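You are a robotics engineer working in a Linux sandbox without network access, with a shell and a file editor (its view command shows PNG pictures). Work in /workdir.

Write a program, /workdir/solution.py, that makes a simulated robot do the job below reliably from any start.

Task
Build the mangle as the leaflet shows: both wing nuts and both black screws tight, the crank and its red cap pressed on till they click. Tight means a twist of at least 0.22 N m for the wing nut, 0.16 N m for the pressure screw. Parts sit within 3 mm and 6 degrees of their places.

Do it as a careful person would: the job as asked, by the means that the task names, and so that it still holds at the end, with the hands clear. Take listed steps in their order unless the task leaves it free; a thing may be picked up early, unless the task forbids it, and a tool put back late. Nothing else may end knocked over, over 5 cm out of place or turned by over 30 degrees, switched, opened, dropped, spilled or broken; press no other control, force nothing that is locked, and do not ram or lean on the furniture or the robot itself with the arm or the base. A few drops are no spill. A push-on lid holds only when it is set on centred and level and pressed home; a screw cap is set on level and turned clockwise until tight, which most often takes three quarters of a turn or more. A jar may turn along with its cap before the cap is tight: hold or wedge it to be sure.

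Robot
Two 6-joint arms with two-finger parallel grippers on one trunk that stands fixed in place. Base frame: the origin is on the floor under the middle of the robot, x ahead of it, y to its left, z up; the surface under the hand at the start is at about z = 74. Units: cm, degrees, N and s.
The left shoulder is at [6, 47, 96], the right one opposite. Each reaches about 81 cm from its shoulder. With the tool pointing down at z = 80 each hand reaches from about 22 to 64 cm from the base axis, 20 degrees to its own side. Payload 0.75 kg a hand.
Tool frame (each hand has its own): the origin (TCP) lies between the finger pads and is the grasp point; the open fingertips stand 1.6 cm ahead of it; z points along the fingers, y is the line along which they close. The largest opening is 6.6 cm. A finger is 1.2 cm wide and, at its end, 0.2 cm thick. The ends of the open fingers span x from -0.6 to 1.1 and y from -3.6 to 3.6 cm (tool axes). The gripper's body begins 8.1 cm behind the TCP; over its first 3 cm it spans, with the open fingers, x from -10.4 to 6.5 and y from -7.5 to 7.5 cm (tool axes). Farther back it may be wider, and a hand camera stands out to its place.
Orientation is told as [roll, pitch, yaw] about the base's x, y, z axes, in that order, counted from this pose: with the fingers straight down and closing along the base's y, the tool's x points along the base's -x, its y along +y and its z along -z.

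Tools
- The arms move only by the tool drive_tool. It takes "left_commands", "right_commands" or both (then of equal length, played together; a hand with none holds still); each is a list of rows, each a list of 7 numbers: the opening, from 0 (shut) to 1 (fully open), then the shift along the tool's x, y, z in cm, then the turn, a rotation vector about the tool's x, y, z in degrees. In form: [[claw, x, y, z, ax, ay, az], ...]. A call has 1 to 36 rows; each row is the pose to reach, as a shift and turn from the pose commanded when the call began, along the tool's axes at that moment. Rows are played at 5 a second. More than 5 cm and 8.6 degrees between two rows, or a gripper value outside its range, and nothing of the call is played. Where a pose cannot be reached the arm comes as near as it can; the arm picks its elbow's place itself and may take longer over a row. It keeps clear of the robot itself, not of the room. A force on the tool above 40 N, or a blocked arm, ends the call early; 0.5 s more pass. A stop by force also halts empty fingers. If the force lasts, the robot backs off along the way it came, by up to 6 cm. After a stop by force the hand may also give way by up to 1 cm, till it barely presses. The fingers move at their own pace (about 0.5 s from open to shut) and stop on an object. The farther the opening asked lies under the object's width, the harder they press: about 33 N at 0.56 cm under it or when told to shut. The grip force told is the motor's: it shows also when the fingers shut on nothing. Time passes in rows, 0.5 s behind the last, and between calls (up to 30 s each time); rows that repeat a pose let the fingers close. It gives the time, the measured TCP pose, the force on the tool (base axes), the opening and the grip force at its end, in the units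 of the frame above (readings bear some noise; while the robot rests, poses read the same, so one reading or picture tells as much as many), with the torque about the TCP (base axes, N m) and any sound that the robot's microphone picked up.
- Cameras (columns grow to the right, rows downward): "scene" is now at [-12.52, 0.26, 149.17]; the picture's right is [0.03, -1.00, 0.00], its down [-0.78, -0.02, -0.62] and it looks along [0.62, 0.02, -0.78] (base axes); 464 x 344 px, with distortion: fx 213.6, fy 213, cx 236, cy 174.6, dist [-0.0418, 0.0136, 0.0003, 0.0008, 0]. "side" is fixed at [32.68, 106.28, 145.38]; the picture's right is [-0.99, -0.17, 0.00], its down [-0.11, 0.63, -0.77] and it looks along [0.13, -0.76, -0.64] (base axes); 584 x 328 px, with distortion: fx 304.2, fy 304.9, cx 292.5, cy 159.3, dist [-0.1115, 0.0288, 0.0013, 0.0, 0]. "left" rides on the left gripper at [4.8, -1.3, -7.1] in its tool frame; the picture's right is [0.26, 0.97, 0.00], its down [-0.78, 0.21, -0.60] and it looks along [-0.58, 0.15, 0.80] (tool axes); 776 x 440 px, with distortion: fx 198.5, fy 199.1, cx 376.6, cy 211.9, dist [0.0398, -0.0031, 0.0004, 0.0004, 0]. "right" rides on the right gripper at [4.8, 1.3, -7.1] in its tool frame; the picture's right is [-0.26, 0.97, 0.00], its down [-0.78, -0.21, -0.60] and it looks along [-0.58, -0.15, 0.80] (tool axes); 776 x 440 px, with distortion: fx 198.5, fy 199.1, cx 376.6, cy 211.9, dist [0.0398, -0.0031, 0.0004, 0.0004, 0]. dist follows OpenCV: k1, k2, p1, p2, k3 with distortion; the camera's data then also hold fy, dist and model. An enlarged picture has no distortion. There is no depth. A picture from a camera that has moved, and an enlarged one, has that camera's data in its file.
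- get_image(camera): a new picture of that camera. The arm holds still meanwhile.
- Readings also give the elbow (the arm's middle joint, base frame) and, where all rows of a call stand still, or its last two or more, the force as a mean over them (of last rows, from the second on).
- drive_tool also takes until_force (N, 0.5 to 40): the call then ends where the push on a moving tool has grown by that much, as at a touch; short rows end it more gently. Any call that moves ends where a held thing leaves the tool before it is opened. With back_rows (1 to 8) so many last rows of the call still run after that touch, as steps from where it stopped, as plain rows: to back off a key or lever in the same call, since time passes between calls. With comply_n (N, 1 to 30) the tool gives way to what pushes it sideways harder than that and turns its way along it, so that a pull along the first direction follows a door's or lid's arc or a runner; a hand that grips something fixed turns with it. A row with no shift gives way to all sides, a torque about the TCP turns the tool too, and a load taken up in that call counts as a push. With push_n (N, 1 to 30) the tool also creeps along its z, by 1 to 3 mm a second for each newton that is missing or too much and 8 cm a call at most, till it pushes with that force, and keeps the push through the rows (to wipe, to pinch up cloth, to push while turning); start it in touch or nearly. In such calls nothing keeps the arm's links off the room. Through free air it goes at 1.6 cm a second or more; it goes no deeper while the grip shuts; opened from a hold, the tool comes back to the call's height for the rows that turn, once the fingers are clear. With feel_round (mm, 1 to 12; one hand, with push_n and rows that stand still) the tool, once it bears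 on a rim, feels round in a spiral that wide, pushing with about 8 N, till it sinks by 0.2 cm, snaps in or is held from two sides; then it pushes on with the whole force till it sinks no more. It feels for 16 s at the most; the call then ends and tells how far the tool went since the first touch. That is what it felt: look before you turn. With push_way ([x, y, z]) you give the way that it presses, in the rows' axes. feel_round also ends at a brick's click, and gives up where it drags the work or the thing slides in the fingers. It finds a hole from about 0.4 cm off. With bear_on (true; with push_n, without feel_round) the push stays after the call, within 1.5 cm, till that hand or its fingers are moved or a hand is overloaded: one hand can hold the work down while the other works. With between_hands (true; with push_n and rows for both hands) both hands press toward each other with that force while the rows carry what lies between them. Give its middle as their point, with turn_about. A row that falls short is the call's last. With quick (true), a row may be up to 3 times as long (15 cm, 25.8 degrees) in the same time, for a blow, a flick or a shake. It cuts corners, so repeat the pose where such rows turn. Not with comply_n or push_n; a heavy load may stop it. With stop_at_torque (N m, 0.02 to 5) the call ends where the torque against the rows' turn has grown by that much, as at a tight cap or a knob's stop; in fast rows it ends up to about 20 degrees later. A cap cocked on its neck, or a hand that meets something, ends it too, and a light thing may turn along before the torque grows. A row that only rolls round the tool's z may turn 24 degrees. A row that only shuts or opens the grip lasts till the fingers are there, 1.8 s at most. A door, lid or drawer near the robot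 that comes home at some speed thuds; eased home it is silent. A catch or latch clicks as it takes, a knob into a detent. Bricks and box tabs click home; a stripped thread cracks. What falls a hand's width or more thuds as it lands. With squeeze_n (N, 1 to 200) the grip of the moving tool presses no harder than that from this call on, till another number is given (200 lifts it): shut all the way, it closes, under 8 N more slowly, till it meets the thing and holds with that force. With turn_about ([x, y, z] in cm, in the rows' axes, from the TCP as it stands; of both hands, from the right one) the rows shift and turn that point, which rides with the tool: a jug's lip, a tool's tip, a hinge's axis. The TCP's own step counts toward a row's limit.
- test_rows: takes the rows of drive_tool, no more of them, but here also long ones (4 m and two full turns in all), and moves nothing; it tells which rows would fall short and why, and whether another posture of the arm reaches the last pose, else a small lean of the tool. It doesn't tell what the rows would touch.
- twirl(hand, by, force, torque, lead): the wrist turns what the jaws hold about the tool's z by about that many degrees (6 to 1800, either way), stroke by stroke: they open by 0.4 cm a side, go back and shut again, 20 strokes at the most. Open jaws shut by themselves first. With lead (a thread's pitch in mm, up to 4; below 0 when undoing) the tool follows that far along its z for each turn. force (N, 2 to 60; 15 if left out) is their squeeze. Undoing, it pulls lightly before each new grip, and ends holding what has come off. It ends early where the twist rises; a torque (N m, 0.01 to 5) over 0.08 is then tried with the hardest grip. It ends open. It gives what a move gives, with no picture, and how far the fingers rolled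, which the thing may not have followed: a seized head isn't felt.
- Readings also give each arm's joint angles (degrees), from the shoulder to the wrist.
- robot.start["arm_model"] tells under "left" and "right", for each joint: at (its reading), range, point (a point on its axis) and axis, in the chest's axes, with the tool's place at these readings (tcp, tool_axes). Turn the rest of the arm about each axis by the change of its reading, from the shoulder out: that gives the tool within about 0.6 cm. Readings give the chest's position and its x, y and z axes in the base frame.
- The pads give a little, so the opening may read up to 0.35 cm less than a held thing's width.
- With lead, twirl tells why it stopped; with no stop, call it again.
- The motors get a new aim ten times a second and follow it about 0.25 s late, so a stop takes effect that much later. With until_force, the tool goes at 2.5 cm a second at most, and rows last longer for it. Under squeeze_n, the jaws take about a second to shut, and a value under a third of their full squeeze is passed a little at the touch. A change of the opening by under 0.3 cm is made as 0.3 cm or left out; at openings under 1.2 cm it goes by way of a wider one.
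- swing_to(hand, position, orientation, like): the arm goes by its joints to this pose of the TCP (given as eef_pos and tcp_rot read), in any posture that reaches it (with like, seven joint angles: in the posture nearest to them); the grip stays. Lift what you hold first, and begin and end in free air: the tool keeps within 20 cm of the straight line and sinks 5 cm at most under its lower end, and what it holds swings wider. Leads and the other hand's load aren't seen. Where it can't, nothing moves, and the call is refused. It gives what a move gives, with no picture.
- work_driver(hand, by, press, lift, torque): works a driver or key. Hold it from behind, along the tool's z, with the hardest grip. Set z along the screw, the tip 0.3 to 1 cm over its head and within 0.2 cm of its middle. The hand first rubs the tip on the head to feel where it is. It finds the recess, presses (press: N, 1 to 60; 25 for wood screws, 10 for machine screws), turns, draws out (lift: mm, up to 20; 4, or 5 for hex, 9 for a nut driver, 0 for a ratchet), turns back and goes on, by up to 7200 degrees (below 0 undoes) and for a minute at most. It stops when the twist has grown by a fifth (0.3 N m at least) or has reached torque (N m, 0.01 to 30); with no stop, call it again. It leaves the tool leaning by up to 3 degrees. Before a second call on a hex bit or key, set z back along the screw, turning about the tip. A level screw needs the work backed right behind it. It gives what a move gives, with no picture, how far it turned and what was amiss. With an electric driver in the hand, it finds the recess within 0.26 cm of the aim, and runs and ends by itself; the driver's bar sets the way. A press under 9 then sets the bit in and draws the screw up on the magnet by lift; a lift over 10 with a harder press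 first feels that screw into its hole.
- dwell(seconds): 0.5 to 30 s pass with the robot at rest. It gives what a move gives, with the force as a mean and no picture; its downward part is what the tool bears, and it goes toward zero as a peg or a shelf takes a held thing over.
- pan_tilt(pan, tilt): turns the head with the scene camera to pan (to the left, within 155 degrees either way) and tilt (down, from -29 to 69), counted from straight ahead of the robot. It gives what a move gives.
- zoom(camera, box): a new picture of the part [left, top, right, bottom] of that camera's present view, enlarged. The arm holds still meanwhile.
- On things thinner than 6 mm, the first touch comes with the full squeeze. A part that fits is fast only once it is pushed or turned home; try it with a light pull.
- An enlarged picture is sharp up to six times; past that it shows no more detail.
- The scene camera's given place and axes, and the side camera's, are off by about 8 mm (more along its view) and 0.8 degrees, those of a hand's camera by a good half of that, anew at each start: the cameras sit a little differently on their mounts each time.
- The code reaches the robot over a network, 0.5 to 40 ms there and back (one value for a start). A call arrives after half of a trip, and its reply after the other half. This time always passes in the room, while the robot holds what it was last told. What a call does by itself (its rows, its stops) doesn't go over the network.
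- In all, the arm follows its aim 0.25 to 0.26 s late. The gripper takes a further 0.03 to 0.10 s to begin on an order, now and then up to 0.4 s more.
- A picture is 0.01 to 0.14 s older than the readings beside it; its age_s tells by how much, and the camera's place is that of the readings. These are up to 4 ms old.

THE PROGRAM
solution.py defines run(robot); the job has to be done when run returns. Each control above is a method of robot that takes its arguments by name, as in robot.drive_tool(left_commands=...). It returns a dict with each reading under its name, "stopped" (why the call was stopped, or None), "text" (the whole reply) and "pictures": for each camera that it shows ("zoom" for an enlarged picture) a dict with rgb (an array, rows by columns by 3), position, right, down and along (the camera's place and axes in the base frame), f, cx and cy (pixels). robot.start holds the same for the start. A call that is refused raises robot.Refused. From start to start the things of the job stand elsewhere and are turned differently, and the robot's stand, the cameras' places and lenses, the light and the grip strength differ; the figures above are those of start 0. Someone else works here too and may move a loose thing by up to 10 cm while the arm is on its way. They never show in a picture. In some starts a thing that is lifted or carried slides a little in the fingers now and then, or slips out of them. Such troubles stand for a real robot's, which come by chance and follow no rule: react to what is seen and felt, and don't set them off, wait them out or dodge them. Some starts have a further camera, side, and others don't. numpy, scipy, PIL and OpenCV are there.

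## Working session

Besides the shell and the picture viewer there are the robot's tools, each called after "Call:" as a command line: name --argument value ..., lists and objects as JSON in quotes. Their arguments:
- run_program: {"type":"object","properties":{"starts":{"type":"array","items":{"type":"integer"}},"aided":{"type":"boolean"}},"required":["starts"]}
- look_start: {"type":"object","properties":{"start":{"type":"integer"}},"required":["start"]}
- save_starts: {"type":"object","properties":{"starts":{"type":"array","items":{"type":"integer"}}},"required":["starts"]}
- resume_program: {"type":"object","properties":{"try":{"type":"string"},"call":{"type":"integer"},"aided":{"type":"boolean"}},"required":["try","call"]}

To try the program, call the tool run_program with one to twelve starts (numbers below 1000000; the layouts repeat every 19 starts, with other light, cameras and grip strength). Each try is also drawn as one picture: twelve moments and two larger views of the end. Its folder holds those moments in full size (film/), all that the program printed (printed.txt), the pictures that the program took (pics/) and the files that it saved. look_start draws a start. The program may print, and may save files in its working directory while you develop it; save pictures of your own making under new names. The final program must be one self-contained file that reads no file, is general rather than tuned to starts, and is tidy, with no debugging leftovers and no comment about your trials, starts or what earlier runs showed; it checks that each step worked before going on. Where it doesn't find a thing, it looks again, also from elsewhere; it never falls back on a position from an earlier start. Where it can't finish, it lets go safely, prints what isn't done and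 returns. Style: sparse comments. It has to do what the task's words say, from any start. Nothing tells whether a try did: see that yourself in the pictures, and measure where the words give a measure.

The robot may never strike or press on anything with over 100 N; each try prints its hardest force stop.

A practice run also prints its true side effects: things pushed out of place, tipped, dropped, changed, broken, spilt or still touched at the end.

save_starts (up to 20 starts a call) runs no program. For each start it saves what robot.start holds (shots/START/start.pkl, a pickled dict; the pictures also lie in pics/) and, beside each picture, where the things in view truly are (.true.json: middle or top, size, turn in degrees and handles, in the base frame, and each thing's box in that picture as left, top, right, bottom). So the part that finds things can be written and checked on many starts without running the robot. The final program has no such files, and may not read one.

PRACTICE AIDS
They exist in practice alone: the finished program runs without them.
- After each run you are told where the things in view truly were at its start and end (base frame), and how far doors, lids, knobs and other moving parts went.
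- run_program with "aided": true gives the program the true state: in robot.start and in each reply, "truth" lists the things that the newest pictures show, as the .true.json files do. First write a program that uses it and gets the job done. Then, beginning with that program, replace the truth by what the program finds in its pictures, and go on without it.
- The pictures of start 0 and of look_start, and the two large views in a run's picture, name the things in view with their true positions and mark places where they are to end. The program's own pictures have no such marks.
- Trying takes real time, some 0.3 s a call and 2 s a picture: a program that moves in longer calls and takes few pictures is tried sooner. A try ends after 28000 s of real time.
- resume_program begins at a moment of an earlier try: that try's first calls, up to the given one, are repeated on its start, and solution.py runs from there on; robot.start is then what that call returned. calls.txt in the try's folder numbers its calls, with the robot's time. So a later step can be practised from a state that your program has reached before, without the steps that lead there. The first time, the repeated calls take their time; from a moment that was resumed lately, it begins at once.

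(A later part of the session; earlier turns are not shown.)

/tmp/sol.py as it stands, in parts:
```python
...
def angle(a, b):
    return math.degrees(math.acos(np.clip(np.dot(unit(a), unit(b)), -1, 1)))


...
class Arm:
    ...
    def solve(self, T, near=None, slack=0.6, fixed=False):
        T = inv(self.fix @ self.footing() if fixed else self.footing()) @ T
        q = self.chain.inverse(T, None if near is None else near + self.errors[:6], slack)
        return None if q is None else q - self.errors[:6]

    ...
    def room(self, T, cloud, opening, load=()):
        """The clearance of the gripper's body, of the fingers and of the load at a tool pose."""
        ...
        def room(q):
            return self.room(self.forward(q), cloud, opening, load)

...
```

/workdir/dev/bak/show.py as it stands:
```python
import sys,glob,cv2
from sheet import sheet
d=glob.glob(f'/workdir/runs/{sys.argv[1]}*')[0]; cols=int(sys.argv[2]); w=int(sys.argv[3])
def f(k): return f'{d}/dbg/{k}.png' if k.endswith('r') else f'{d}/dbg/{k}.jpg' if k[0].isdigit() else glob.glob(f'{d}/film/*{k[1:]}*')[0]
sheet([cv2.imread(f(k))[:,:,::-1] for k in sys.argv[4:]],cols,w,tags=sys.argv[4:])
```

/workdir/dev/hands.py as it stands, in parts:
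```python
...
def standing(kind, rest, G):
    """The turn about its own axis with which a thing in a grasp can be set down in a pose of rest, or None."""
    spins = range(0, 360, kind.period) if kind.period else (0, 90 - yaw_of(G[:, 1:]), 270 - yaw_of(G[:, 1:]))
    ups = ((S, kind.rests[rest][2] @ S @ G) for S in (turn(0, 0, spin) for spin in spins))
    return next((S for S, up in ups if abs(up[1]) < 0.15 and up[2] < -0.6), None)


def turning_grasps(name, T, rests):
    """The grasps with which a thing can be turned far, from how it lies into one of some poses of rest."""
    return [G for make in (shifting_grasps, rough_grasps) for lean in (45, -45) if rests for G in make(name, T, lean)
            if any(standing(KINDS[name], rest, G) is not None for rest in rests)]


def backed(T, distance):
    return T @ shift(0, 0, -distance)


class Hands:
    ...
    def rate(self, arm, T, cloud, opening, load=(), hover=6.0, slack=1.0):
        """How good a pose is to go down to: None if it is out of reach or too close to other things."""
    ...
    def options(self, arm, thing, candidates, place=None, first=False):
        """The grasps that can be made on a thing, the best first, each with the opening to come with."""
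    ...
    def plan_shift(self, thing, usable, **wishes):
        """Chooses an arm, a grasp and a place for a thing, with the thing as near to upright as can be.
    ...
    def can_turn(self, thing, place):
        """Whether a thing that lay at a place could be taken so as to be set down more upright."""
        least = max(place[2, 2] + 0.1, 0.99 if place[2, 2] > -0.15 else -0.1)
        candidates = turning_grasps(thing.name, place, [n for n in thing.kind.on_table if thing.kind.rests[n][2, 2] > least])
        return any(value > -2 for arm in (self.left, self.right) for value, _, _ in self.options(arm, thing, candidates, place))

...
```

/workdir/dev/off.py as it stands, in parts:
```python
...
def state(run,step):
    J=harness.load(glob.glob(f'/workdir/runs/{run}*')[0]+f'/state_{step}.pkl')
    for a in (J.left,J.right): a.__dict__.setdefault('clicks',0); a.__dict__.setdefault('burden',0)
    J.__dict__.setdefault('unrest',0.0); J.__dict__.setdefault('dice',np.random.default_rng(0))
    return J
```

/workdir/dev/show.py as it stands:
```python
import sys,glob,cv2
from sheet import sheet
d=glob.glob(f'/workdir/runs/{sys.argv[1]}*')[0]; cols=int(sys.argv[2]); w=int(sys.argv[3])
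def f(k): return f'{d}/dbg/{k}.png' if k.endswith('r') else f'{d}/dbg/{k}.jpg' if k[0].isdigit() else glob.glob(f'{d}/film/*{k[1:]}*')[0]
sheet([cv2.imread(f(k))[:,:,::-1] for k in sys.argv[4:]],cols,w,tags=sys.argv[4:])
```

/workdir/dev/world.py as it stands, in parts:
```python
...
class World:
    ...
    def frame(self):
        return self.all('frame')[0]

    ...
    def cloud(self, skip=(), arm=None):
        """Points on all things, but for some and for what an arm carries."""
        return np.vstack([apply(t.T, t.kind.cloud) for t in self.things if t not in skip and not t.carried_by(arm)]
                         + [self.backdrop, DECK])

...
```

```bash
cd /workdir/dev; cat arm.py; cat t50.py; cat off.py
```

```text
from world import *

# ---------------------------------------------------------------- an arm

OPEN = 6.6
STIFFNESS = np.array([1.3, 8.0, 3.3, 1.1, 1.15, 0.3])  # N m for each degree


def upright(x, y, z, yaw=0.0, lean=0.0):
    """A tool pose with the fingers down, leaning back over the camera's side."""
    return pose((x, y, z), rot((0, 0, yaw)) @ rot((0, -lean, 0)) @ DOWN)


def raised(T, height, up=EZ):
    return pose(height * up) @ T


class Arm:
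    """Moves one arm to true poses: it allows for the errors of its joints and for their sag and friction."""
    sigmas = np.array([0.4, 0.4, 0.5, 1.5, 2.0, 1.7, 0.8, 0.8, 0.8, 0.3, 0.3, 0.3])

    def __init__(self, robot, side, world):
        self.robot, self.side, self.world = robot, side, world
        self.chain = Chain(robot.start, side)
        self.errors, self.doubt = np.zeros(12), np.diag(self.sigmas ** 2)
        self.fix = np.eye(4)
        self.bias, self.drift, self.stiction = np.zeros(6), np.zeros(6), np.ones(6)
        self.clicks, self.burden = 0, 0.0
        self.read(robot.start)
        self.command, self.adrift = self.chain.forward(self.q), True
        self.claw, self.trail = 1.0, self.command
        self.lens = View(robot.start['pictures'][side])
        self.told_mount = inv(read_pose(robot.start, side)) @ self.lens.told
        self.mount, self.tint = self.told_mount, None

    def read(self, reply):
        self.reply = reply
        self.q = np.array(reply[self.side + '_joint angles'])[[0, 1, 3, 4, 5, 6]]
        exact = self.chain.inverse(read_pose(reply, self.side), self.q)
        if exact is not None and np.abs(exact - self.q).max() < 8:
            self.q = exact
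        self.opening = reply[self.side + '_opening']
        self.clicks += any(word in str(reply.get('heard')) for word in ('snap', 'click'))
        self.force = np.array(reply[self.side + '_ft_force'])
        self.moment = np.array(reply[self.side + '_moment'])
        return reply

    # kinematics

    def footing(self):
        return pose(self.chain.base) @ twist(self.errors[6:]) @ pose(-self.chain.base)

    def forward(self, q):
        return self.footing() @ self.chain.forward(q + self.errors[:6])

    def rates(self, q):
        q = q + self.errors[:6]
        T = self.chain.forward(q)
        return np.c_[carry(pose(R=T[:3, :3].T)) @ self.chain.jacobian(q), carry(inv(T) @ pose(self.chain.base))]

    @property
    def T(self):
        return self.fix @ self.forward(self.q)

    def solve(self, T, near=None, slack=0.6, fixed=False):
        T = inv(self.fix @ self.footing() if fixed else self.footing()) @ T
        q = self.chain.inverse(T, None if near is None else near + self.errors[:6], slack)
        return None if q is None else q - self.errors[:6]

    def reaches(self, T):
        return self.solve(T, self.q, 0.3, True) is not None

    def spare(self, T):
        """How much farther the wrist could reach."""
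        return self.chain.upper + self.chain.fore - np.linalg.norm(apply(T, (0, 0, -self.chain.hand)) - self.chain.base)

    # clearance

    def load(self):
        return [(t.kind, inv(self.T) @ t.T) for t in self.world.things if t.carried_by(self)]

    def room(self, T, cloud, opening, load=()):
        """The clearance of the gripper's body, of the fingers and of the load at a tool pose."""
        near = cloud[((cloud - apply(T, (0, 0, -4))) ** 2).sum(1) < 24 ** 2]
        local = apply(inv(T), np.vstack([near, T[:3, 3] + 40]))
        corners = apply(T, np.vstack([BODY.vertices, (0, 0, TIP)]))
        body = min(BODY.distance(local).min(), corners[:-1, 2].min() - TABLE, (corners - DECK[2])[:, ::2].max(1).min())
        beside = np.c_[local[:, 0], np.abs(local[:, 1]) - opening / 2, local[:, 2]]
        beside = beside[(np.abs(beside - (0, 1, -3.5)) < (7, 6, 9.5)).all(1)]
        tips = FINGERS[0].distance(beside).min() if len(beside) else 4.0
        ends = np.vstack([FINGERS[0].solids[0] + (0, opening / 2, 0), FINGERS[1].solids[0] - (0, opening / 2, 0)])
        tips = min(tips, apply(T, ends)[:, 2].min() - TABLE + 0.4)
        held = 9.0
        for kind, seat in load:
            p = apply(inv(seat), local)
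            held = min(held, apply(T @ seat, kind.cloud)[:, 2].min() - TABLE,
                       *(np.maximum(low - p, p - high).max(1).min() for low, high in kind.boxes))
        return np.array([body, tips, held])

    def between(self, a, b, step=4.0, swing=7.0):
        n = max(1, math.ceil(np.abs(b - a).max() / swing))
        while True:
            qs = [a + (b - a) * i / n for i in range(n + 1)]
            poses = [self.chain.forward(q) for q in qs]
            worst = max(max(d / step, w / swing) for d, w in map(gap, poses, poses[1:]))
            if worst <= 1:
                return qs[1:]
            n = math.ceil(n * worst)

    def hoisted(self, q, height, draw=0.0):
        """Joint angles with the wrist raised to a height and drawn in as far as that needs."""
        T = self.chain.forward(q)
        w = apply(T, (0, 0, -self.chain.hand)) - self.chain.base
        z = max(w[2], height - self.chain.base[2])
        r = math.hypot(*w[:2])
        scale = max(min(r - draw, math.sqrt(max(59.5 ** 2 - z * z, 400))), min(r, 20)) / r
        return self.chain.inverse(pose(w * (scale, scale, 0) + (0, 0, z) - w) @ T, q)

    def reared(self, q, height):
        """Joint angles with the tool straight above where it was, and leaning toward the shoulder as far as that needs."""
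        T = self.chain.forward(q)
        T = raised(T, max(height - apply(T, (0, 0, -self.chain.hand))[2], 0))
        axis = unit(np.cross(T[:3, 3] - self.chain.base, EZ))
        poses = (pose(T[:3, 3], rot(lean * axis) @ T[:3, :3]) for lean in range(0, 40, 3))
        return next((self.chain.inverse(P, q) for P in poses if self.spare(P) > 1.0), None)

    def route(self, goal, opening):
        cloud, load = self.world.cloud(arm=self), self.load()

        def room(q):
            return self.room(self.forward(q), cloud, opening, load)

        ends = [(self.forward(q)[:3, 3], room(q)) for q in (self.q, goal)]

        def free(q, growth):
            p = self.forward(q)[:3, 3]
            need = np.min([np.minimum(r - 0.2 + growth * np.linalg.norm(p - at), 0.8 + 8 * growth) for at, r in ends], axis=0)
            return (room(q) >= need).all()

        lifts = (self.hoisted, self.reared, lambda q, z: self.hoisted(q, z, 6))
        tries = [[]] + [[lift(self.q, z), lift(goal, z)] for lift in lifts for z in range(102, 140, 4)]
        plain = sum(all(q is not None for q in stops) for stops in tries)
        rng = np.random.default_rng(0)
        for _ in range(60):
            tries.append([self.hoisted(q + rng.normal(0, [6, 0, 0, 0, 8, 10]), rng.uniform(104, 135), rng.uniform(0, 18))
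                          for q in (self.q, goal)])
        tries = [stops for stops in tries if all(q is not None for q in stops)]
        for growth, count in ((0.15, plain), (0.06, plain), (0.1, None), (0.02, None)):
            for stops in tries[:count]:
                path = [q for a, b in zip([self.q] + stops, stops + [goal]) if np.abs(a - b).max() > 0.05
                        for q in self.between(a, b)] or [goal]
                halves = [(a + b) / 2 for a, b in zip([self.q] + path, path)]
                if all(free(q, growth) for q in path[:-1] + halves):
                    return path
        raise Barred(f'no free way for the {self.side} arm')

    # motion

    def band(self, q):
        """The middle and the half width of the range in which a joint may rest off its command."""
        points, axes, T = self.chain.frames(q)
        weight = 2.5 * (points[2] - points[1]) + 1.5 * (points[3] - points[2]) + 10 * T[:3, 2]
        g = np.cross(weight, -EZ) @ axes[1] / 30
        hand = np.cross(T[:3, 2], -EZ) @ axes.T
        middle = np.array([0, 0.08 + 0.3 * g, 0.7, 0.4 * hand[3], 0.4 * hand[4], -0.05])
        half = np.array([0.22, 0.33 + 0.125 * abs(g), 0.63, 0.2, 0.25, 0.42])
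        sag = self.burden * np.cross(axes, T[:3, 3] - points)[:, 2] / 100 / STIFFNESS
        return middle + self.bias + self.drift - sag, half * self.stiction

    def send(self, poses, claws=None, **options):
        """Plays commanded poses; after a stop, the command is taken to be where the arm has got to."""
        claws = [self.claw] * len(poses) if claws is None else claws
        rows, last = [], self.command
        for T, claw in zip(poses, claws):
            d, w = gap(last, T)
            rolls = d < 1e-3 and angle(last[:3, 2], T[:3, 2]) < 0.01
            n = max(1, math.ceil(max(d / 4.9, w / (23.5 if rolls else 8.5))))
            rows += [(claw, blend(last, T, (i + 1) / n)) for i in range(n)]
            last = T
        for i in range(0, len(rows), 36):
            part, back = rows[i:i + 36], inv(self.command)
            steps = [[float(v) for v in (claw, *untwist(back @ T))] for claw, T in part]
            reply = self.read(self.robot.drive_tool(**{self.side + '_commands': steps}, **options))
            self.claw, self.trail = part[-1][0], self.T
            if reply['stopped']:
                line = [blend(a, b, s) for a, b in zip([self.command] + [T for _, T in part], [T for _, T in part])
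                        for s in np.linspace(0, 1, 9)]
                here = self.chain.forward(self.q - self.band(self.q)[0])
                self.command, self.adrift = min(line, key=lambda T: np.dot(gap(T, here), (1, 0.1))), True
                if 'now the measured one' in reply['stopped']:
                    self.command = read_pose(reply, self.side)
                if 'left the tool' in reply['stopped']:
                    self.trail = part[max(np.argmin([gap(T, here)[0] for _, T in part]) - 3, 0)][1]
                    raise Lost
                if 'passed its limit' in reply['stopped'] or 'blocked' in reply['stopped']:
                    raise Bump
                return reply
            self.command = part[-1][1]
            if 'out of reach' in reply['text']:
                self.command, self.adrift = self.chain.forward(self.q - self.band(self.q)[0]), True
                self.resync()
                raise Bump
        return reply

    def follow(self, path, learn=True, **options):
        """Takes the joints along a path, each led by as much as it lags."""
        aim = self.chain.inverse(self.command, self.q)
        lag = self.q - aim if aim is not None else self.band(self.q)[0]
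        length = gap(self.chain.forward(self.q), self.chain.forward(path[-1]))[0] + 0.1 * np.abs(path[-1] - self.q).max()
        self.drift *= math.exp(-length / 4)
        poses, way, last = [], np.zeros(6), self.q
        for q in path:
            middle, half = self.band(q)
            moves = np.abs(q - last) > 0.04
            way = np.where(moves, np.sign(q - last), way)
            lag = np.where(way != 0, middle - way * half, np.clip(lag, middle - 1.3 * half, middle + 1.3 * half))
            last = np.where(moves, q, last)
            poses.append(self.chain.forward(q - lag))
        reply = self.send(poses, **options)
        if learn and not reply['stopped']:
            miss = np.clip(np.where(way != 0, self.q - path[-1], 0), -0.8, 0.8)
            self.drift += 0.8 * miss
            if length > 3:
                self.bias += 0.1 * miss
                self.stiction = np.clip(self.stiction - 0.06 * way * miss / half * self.stiction, 0.4, 2.0)
        return reply

    def resync(self):
        """Tells the robot the command afresh."""
        q = self.chain.inverse(self.command, self.q)
        if q is not None:
            self.swing(q)

    def swing(self, q):
        T = self.chain.forward(q)
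        angles = Rotation.from_matrix(T[:3, :3] @ DOWN).as_euler('xyz', degrees=True)
        try:
            self.read(self.robot.swing_to(hand=self.side, position=T[:3, 3].tolist(), orientation=angles.tolist(),
                                          like=np.insert(q, 2, 0).tolist()))
            self.command, self.adrift = T, False
        except self.robot.Refused:
            pass

    def travel(self, T, opening=None, slack=0.6):
        """Goes to a pose by a free way."""
        goal = self.solve(T, slack=slack)
        if goal is None:
            raise Barred(f'out of the {self.side} arm\'s reach')
        path = self.route(goal, max(self.opening, opening or 0))
        self.fix = np.eye(4)
        if opening is not None:
            self.claw = opening / OPEN
        before = path[-2] if len(path) > 1 else self.q
        if self.follow(path[:-1] + [0.3 * before + 0.7 * goal, goal])['stopped']:
            raise Bump
        if self.adrift:
            self.resync()

    def line(self, T, step=2.0, learn=True, **options):
        """Goes straight to a pose."""
        start = self.T
        d, w = gap(start, T)
        n = max(1, math.ceil(max(d / step, w / 6)))
        return self.trace([blend(start, T, (i + 1) / n) for i in range(n)], learn, **options)

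    def trace(self, poses, learn=True, **options):
        path = [self.q]
        for T in poses:
            path.append(self.solve(T, path[-1], 0.15, True))
            if path[-1] is None:
                raise Barred(f'out of the {self.side} arm\'s reach')
        return self.follow(path[1:], learn, **options)

    def relax(self, share=1.0, **options):
        """Brings the command toward where the arm is, so that it neither presses nor creeps on."""
        self.send([blend(self.command, self.chain.forward(self.q - self.band(self.q)[0]), share)], **options)

    def push(self, T, way, force):
        """Leads the joints past a pose, at which the tool is held up, by as much as gives a force."""
        q = self.solve(T, self.q, 0.0, True)
        if q is None:
            raise Barred(f'out of the {self.side} arm\'s reach')
        J, (middle, half) = self.chain.jacobian(q), self.band(q)
        lead = np.degrees(force * way @ J[:3]) / 100 / STIFFNESS
        lead += half * np.tanh(2 * np.linalg.solve(J, np.r_[way, 0, 0, 0])) * min(force / 4, 1)
        most = 6.8 / np.linalg.norm(J[:3, 0])
        lead[0] = np.clip(lead[0], -most, most)
        goal = self.chain.forward(q - middle + lead)
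        return self.send([blend(self.command, goal, s) for s in (0.35, 0.7, 1, 1, 1)])

    def miss(self, T, points, up=EZ):
        """How far points of the tool are off a pose; the way along which it is to go counts less."""
        off = apply(T, points) - apply(self.T, points)
        return np.linalg.norm(off - 0.55 * np.outer(off @ up, up), axis=-1).max()

    def settle(self, T, tolerance=0.07, points=((0, 0, TIP),), tries=5, up=EZ):
        """Creeps to a pose until the given points of the tool are within a tolerance."""
        self.misses = []  #DBG
        for n in range(tries):
            self.misses.append(round(float(self.miss(T, points, up)), 2))  #DBG
            if self.miss(T, points, up) < tolerance * (1 + 0.25 * n) and gap(self.T, T)[1] < 1.0:
                return
            self.line(T)
        self.misses.append(round(float(self.miss(T, points, up)), 2))  #DBG

    def rub(self, T, a, b, turns=3):
        """Rubs round a pose in a widening spiral with the half axes a and b."""
        s = np.arange(1, 8 * turns + 1) / 8
        steps = (0.25 + 0.75 * s / turns)[:, None] * (np.outer(np.cos(2 * np.pi * s), a) + np.outer(np.sin(2 * np.pi * s), b))
        return self.trace([P for P in (pose(step) @ T for step in (*steps, -0.3 * a, 0 * a)) if self.reaches(P)], False)

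    def roll(self, degrees, **options):
        """Turns the last joint alone, clockwise as seen from behind the hand."""
        return self.send([self.command @ turn(0, 0, degrees * s) for s in (0.5, 1)], **options)

    def grip(self, opening, squeeze=None):
        self.claw = min(opening / OPEN, 1.0)
        return self.send([self.command], **({} if squeeze is None else {'squeeze_n': squeeze}))

    # the hand's camera

    def look(self, point=None, half=0.0):
        """A picture from the hand, enlarged round a point if that gains anything."""
        window = None
        if point is not None:
            p = apply(inv(self.T @ self.mount), point)
            ball = p + half * np.array([unit(np.cross(p, (math.cos(a), math.sin(a), 0))) for a in np.arange(8) * np.pi / 4])
            uv, size = self.lens.project(ball), np.array([self.lens.w, self.lens.h])
            zoom = min(5.0, *size / np.ptp(uv, axis=0))
            if zoom > 1.3 and p[2] > 1:
                low = np.clip((uv.min(0) + uv.max(0) - size / zoom) / 2, 0, size - size / zoom)
                window = [int(v) for v in (*low, *(low + size / zoom))]
        if window is None:
            picture = self.robot.get_image(camera=self.side)['pictures'][self.side]
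        else:
            picture = self.robot.zoom(camera=self.side, box=window)['pictures']['zoom']
        view = View(picture, self.tint)
        q = self.chain.inverse(view.told @ inv(self.told_mount), self.q)
        self.creep = None if q is None else q - self.q  #DBG
        if q is not None and 0.03 < np.abs(q - self.q).max() < 3:
            self.q = q
        return Sight(view, self, self.q, self.mount, fingers(inv(self.mount), self.opening))
from off import *
import sys,time
np.set_printoptions(precision=1,suppress=True,linewidth=200)
for run,sts in (('070_start1','d0 d2 d4 d5 d8 d9 d10 d11'),('070_start2','d2 d5 d6 d7 d10')):
  for st in sts.split():
    J=state(run,st); n=int(st[1:]); names=['button','brass bearing','red bearing','wing nut','cap','button','brass bearing','red bearing','wing nut','spring','crank','cap']
    name=names[n]; things=J.world.all(name); t=things[names[:n].count(name)%len(things)]
    out=f'{run} {st} {name} {t.T[:3,3]}'
    for k in range(5):
        if t.T[2,2]>0.99: break
        t0=time.time()
        try: arm,G,o,place=J.plan_shift(t,lambda p:p[2,2]>0.99)
        except Trouble: out+=' FAIL'; break
        out+=f' | {arm.side[0]} lean {angle((t.T@G)[:3,2],-EZ):.0f}>{angle((place@G)[:3,2],-EZ):.0f} tilt {angle(t.T[:3,2],EZ):.0f}>{angle(place[:3,2],EZ):.0f} span {least_span(name,G):.1f}/{span(name,G):.1f} {time.time()-t0:.0f}s'
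        t.lay(place)
    print(out,flush=True)
# offline helpers: load a saved state with a robot that does nothing
from job import *
import harness,glob
Job.log=lambda self,text,*a,**k: print(text)
def state(run,step):
    J=harness.load(glob.glob(f'/workdir/runs/{run}*')[0]+f'/state_{step}.pkl')
    for a in (J.left,J.right): a.__dict__.setdefault('clicks',0); a.__dict__.setdefault('burden',0)
    J.__dict__.setdefault('unrest',0.0); J.__dict__.setdefault('dice',np.random.default_rng(0))
    return J
```

```bash
cd /workdir/dev; cat > t51.py <<'E'
from off import *
import sys,time
np.set_printoptions(precision=2,suppress=True,linewidth=200)
for n in ('cap','button','crank','wing nut','red bearing','brass bearing','spring','screw'):
    k=KINDS[n]; print(n,[(round(angle(r[:3,2],EZ)),np.round(r[2,:3],2).tolist()) for r in k.rests],k.on_table)
J=state('071_start1','d3'); t=J.world.all('cap')[0]; print(t.T)
for make in (shifting_grasps,rough_grasps):
  for lean in LEANS:
    c=make('cap',t.T,lean)
    print(make.__name__,lean,len(c),[len(J.options(a,t,c)) for a in (J.left,J.right)])
print(np.sort(cKDTree(J.world.cloud([t])).query(t.T[:3,3],5)[0]), J.world.frame.T[:3,3])
E
python t51.py; grep -n -i 'crank' ../runs/071_start1/log.txt | cut -c1-220 | head -60
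```

```text
cap [(0, [0.0, 0.0, 1.0]), (180, [-0.0, 0.0, -1.0]), (90, [-1.0, 0.0, -0.0])] [0, 1, 2]
button [(0, [0.0, 0.0, 1.0]), (180, [-0.0, 0.0, -1.0]), (47, [-0.73, 0.0, 0.68]), (90, [-1.0, 0.0, 0.0])] [0, 1, 2, 3]
crank [(0, [0.0, 0.0, 1.0]), (90, [-0.04, -1.0, 0.0]), (90, [-0.04, 1.0, 0.0])] [0, 1, 2]
wing nut [(0, [0.0, 0.0, 1.0]), (90, [-0.34, -0.94, 0.0]), (90, [-0.0, -1.0, 0.0]), (90, [-0.34, 0.94, 0.0]), (129, [-0.0, -0.78, -0.63]), (49, [-0.66, 0.38, 0.65]), (49, [-0.66, -0.38, 0.65]), (180, [-0.0, 0.0, -1.0])] [0, 1, 2, 3, 4, 5, 6, 7]
red bearing [(0, [0.0, 0.0, 1.0]), (90, [-1.0, 0.0, 0.0]), (141, [-0.0, -0.62, -0.78]), (90, [-0.0, -1.0, 0.0]), (180, [-0.0, 0.0, -1.0])] [0, 1, 2, 3, 4]
brass bearing [(0, [0.0, 0.0, 1.0]), (90, [-1.0, 0.0, 0.0]), (180, [-0.0, 0.0, -1.0]), (90, [-0.0, -1.0, 0.0])] [0, 1, 2, 3]
spring [(0, [0.0, 0.0, 1.0]), (90, [-1.0, 0.0, 0.0])] [0, 1]
screw [(0, [0.0, 0.0, 1.0]), (180, [-0.0, 0.0, -1.0]), (78, [-0.85, -0.49, 0.21]), (76, [-0.97, 0.0, 0.24])] [1, 2, 3]
[[-1.   -0.   -0.   61.26]
 [-0.    1.    0.    6.89]
 [ 0.    0.   -1.   75.45]
 [ 0.    0.    0.    1.  ]]
shifting_grasps 0 18 [0, 0]
shifting_grasps 12 18 [0, 0]
shifting_grasps 24 18 [0, 0]
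shifting_grasps 35 18 [0, 0]
shifting_grasps 45 18 [0, 0]
shifting_grasps -12 18 [0, 0]
shifting_grasps -24 18 [0, 0]
shifting_grasps -35 18 [0, 0]
shifting_grasps -45 18 [0, 0]
rough_grasps 0 24 [0, 0]
rough_grasps 12 24 [0, 0]
rough_grasps 24 24 [0, 0]
rough_grasps 35 24 [0, 0]
rough_grasps 45 24 [0, 0]
rough_grasps -12 24 [0, 0]
rough_grasps -24 24 [0, 0]
rough_grasps -35 24 [0, 0]
rough_grasps -45 24 [0, 0]
[3.39 3.53 3.53 3.75 3.91] [51.46 20.72 74.  ]
172:[391 640s] spot crank 0.75 edges 0.65 <63>
173:[398 646s] take crank right miss [ 0.12 -0.    0.18  0.17  0.32  0.11] opening 2.31 settle [0.16, 0.22, 0.32, 0.14]
174:[402 651s] DROP crank from [ 46.15 -27.9   80.83]
175:[402 651s] recover crank near [ 46.15 -27.9   74.  ]
176:[405 654s] search crank 0.79 [ 50.21 -38.06  75.2 ] [-0.04  1.    0.  ]
177:[409 660s] search crank 0.81 [ 49.99 -38.03  75.2 ] [-0.04  1.    0.  ] [(368, 0.0, 1.2), (196, 0.0, 1.2), (10, 0.0, 1.2)] <64>
178:[409 660s] search crank 0.81 [ 49.99 -38.03  75.2 ] [-0.04  1.    0.  ] [(368, 0.0, 1.2), (196, 0.0, 1.2), (10, 0.0, 1.2)] <65>
179:[410 660s] TRUE found crank est [ 54.08 -38.24  75.12] tilt 90 | coil spring [36.3, -18.1, 75.4] tilt 0
181:[410 660s] shift crank by right to [ 48. -36.] 30 lean 0 tilt 90 to 90 span 2.3 2.3
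182:[412 665s] spot crank 0.76 edges 0.66 <66>
183:[418 671s] take crank right miss [-0.16  0.04 -0.09 -0.14 -0.23  0.27] opening 1.98 settle [0.33, 0.25, 0.28, 0.05]
184:[421 673s] holds crank 0.04 [-0.    0.    0.01 -0.03  0.09 -0.03] 0.12 [-1.14  0.06  0.44 -0.98 21.86 -0.21] <67>
185:[429 684s] search crank 0.80 [ 47.5 -37.8  75.2] [-0.04  1.    0.  ] [(375, 0.0, 1.2), (199, 0.0, 1.2), (9, 1.0, 0.0), (8, -0.0, 1.2)] <68>
186:[429 684s] search crank 0.80 [ 47.5 -37.8  75.2] [-0.04  1.    0.  ] [(375, 0.0, 1.2), (199, 0.0, 1.2), (9, 1.0, 0.0), (8, -0.0, 1.2)] <69>
187:[430 684s] TRUE shifted crank est [ 51.53 -38.54  75.12] tilt 90 | coil spring [36.3, -18.1, 75.4] tilt 0
188:[430 684s] shift crank by right to [ 48. -36.] 30 lean 0 tilt 90 to 90 span 2.3 2.3
189:[432 689s] spot crank 0.76 edges 0.67 <70>
190:[437 694s] take crank right miss [ 0.16 -0.06  0.11  0.41  0.09 -0.27] opening 1.98 settle [0.31, 0.35, 0.12]
191:[440 696s] holds crank 0.06 [-0.03  0.01 -0.01 -0.02 -0.12 -0.08] 0.11 [-0.34  0.07  0.12 -0.77 15.44 -0.6 ] <71>
192:[448 707s] search crank 0.79 [ 47.17 -37.67  75.2 ] [-0.04  1.    0.  ] [(373, 0.0, 1.2), (198, -0.0, 1.2), (8, 0.0, 1.2)] <72>
193:[448 707s] search crank 0.79 [ 47.17 -37.67  75.2 ] [-0.04  1.    0.  ] [(373, 0.0, 1.2), (198, -0.0, 1.2), (8, 0.0, 1.2)] <73>
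194:[449 707s] TRUE shifted crank est [ 51.2  -38.4   75.12] tilt 90 | coil spring [36.3, -18.1, 75.4] tilt 0
195:[449 707s] shift crank by right to [ 42. -36.] 60 lean 0 tilt 90 to 90 span 2.3 2.3
196:[451 712s] spot crank 0.76 edges 0.67 <74>
197:[455 716s] take crank right miss [-0.08  0.03 -0.02 -0.08 -0.15  0.14] opening 1.98 settle [0.13, 0.05]
198:[458 718s] holds crank 0.04 [ 0.    0.01 -0.   -0.03  0.    0.03] 0.10 [-1.06  0.07  0.44 -0.99 25.1   0.03] <75>
199:[466 729s] search crank 0.83 [ 42.39 -37.57  75.2 ] [-0.04  1.    0.  ] [(391, 0.0, 1.2), (203, 0.0, 1.2), (13, -0.0, 1.2), (10, 0.0, 1.2), (8, 1.0, 0.0)] <76>
200:[466 729s] search crank 0.83 [ 42.39 -37.57  75.2 ] [-0.04  1.    0.  ] [(391, 0.0, 1.2), (203, 0.0, 1.2), (13, -0.0, 1.2), (10, 0.0, 1.2), (8, 1.0, 0.0)] <77>
201:[467 729s] TRUE shifted crank est [ 46.25 -36.19  75.12] tilt 90 | coil spring [36.3, -18.1, 75.4] tilt 0
202:[467 729s] shift crank by right to [ 40. -36.] 60 lean 0 tilt 90 to 90 span 2.3 2.3
203:[469 733s] spot crank 0.77 edges 0.68 <78>
204:[475 739s] take crank right miss [ 0.03  0.04  0.08  0.04 -0.18 -0.51] opening 1.98 settle [0.16, 0.18, 0.18, 0.07]
205:[478 741s] holds crank 0.05 [-0.    0.   -0.   -0.01  0.04  0.01] 0.11 [-0.42  0.02  0.04 -0.2  16.79 -0.29] <79>
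206:[486 750s] search crank 0.81 [ 40.71 -37.68  75.2 ] [-0.04  1.   -0.  ] [(385, -0.0, 1.2), (200, 0.0, 1.2), (17, -0.0, 1.2), (10, 0.0, 1.2), (8, 1.0, 0.0)] <80>
207:[486 750s] search crank 0.81 [ 40.71 -37.68  75.2 ] [-0.04  1.   -0.  ] [(385, -0.0, 1.2), (200, 0.0, 1.2), (17, -0.0, 1.2), (10, 0.0, 1.2), (8, 1.0, 0.0)] <81>
208:[487 750s] TRUE shifted crank est [ 44.57 -36.3   75.12] tilt 90 | coil spring [36.3, -18.1, 75.4] tilt 0
209:[487 750s] shift crank by right to [ 38. -36.] 90 lean 0 tilt 90 to 90 span 2.3 2.3
210:[489 755s] spot crank 0.77 edges 0.66 <82>
211:[493 760s] take crank right miss [ 0.06 -0.02  0.05 -0.2   0.05 -0.16] opening 1.98 settle [0.12, 0.08]
212:[496 762s] holds crank 0.03 [ 0.01 -0.    0.01 -0.01  0.06  0.03] 0.12 [-0.49  0.09  0.05 -0.98 16.2  -0.8 ] <83>
213:[504 770s] search crank 0.84 [ 40.12 -37.13  75.2 ] [-0.04  1.    0.  ] [(383, 0.0, 1.2), (187, 0.0, 1.2), (40, 1.0, 0.0), (40, 1.0, 0.0), (14, 0.0, 1.2)] <84>
214:[504 770s] search crank 0.84 [ 40.12 -37.13  75.2 ] [-0.04  1.    0.  ] [(383, 0.0, 1.2), (187, 0.0, 1.2), (40, 1.0, 0.0), (40, 1.0, 0.0), (14, 0.0, 1.2)] <85>
215:[505 770s] TRUE shifted crank est [ 42.78 -34.01  75.12] tilt 90 | coil spring [36.3, -18.1, 75.4] tilt 0
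```

```bash
cd /workdir/dev; cat > t51.py <<'E'
from off import *
import sys,time
np.set_printoptions(precision=2,suppress=True,linewidth=200)
J=state('071_start1','d9'); t=J.world.all('crank')[0]; print(t.T)
print(J.can_turn(t,t.T))
for make in (shifting_grasps,rough_grasps):
  for lean in LEANS:
    c=make('crank',t.T,lean)
    print(make.__name__,lean,len(c),[len(J.options(a,t,c)) for a in (J.left,J.right)], sum(standing(t.kind,0,G) is not None for G in c))
for G in turning_grasps('crank',t.T,[0]):
    T=t.T@G; a=J.right
    print(T[:3,2],T[:3,3],a.solve(T),a.solve(backed(T,6)),a.room(T,J.world.cloud([t]),4), (t.kind.rests[0]@G)[:3,2])
arm,G,o,place=J.plan_shift(t,lambda p:p[2,2]>0.99)
print(place,J.can_turn(t,place))
for G in turning_grasps('crank',place,[0]):
    T=place@G; a=J.right
    print(T[:3,2],T[:3,3],a.solve(T),a.solve(backed(T,6)),a.room(T,J.world.cloud([t]),4), J.rate(a,T,J.world.cloud([t]),4))
E
python t51.py; python show.py 071_start1 3 500 65 67 68
```

```text
[[  0.6    0.02   0.8   49.99]
 [  0.8    0.03  -0.6  -38.03]
 [ -0.04   1.     0.    75.2 ]
 [  0.     0.     0.     1.  ]]
False
shifting_grasps 0 0 [0, 0] 0
shifting_grasps 12 0 [0, 0] 0
shifting_grasps 24 0 [0, 0] 0
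shifting_grasps 35 0 [0, 0] 0
shifting_grasps 45 0 [0, 0] 0
shifting_grasps -12 0 [0, 0] 0
shifting_grasps -24 0 [0, 0] 0
shifting_grasps -35 0 [0, 0] 0
shifting_grasps -45 0 [0, 0] 0
rough_grasps 0 6 [0, 12] 0
rough_grasps 12 6 [0, 12] 0
rough_grasps 24 6 [0, 10] 0
rough_grasps 35 6 [0, 6] 0
rough_grasps 45 6 [0, 6] 1
rough_grasps -12 6 [0, 12] 0
rough_grasps -24 6 [0, 8] 0
rough_grasps -35 6 [0, 6] 0
rough_grasps -45 4 [0, 2] 1
[-0.56  0.43 -0.71] [ 56.92 -37.3   76.13] None None [3.26 0.78 9.  ] [ 0.03 -0.71 -0.71]
[-0.56  0.43 -0.71] [ 57.26 -37.55  75.71] None None [1.14 0.87 9.  ] [ 0.03 -0.71 -0.71]
[[  0.87   0.03   0.5   47.5 ]
 [  0.5    0.02  -0.87 -36.  ]
 [ -0.04   1.     0.    75.2 ]
 [  0.     0.     0.     1.  ]] True
[-0.35  0.61 -0.71] [ 54.17 -38.03  76.13] [  -2.21   61.78   58.4    35.11   88.45 -130.28] [  -5.78   62.91   47.12   33.81   98.54 -126.92] [3.26 0.78 9.  ] 1.6644748960708944
[-0.35  0.61 -0.71] [ 54.38 -38.4   75.71] [-2.58 62.85 57.06 34.93 88.85 49.62] [-6.12 64.16 45.43 33.69 99.09 53.08] [1.14 0.87 9.  ] 1.6877877892355695
```

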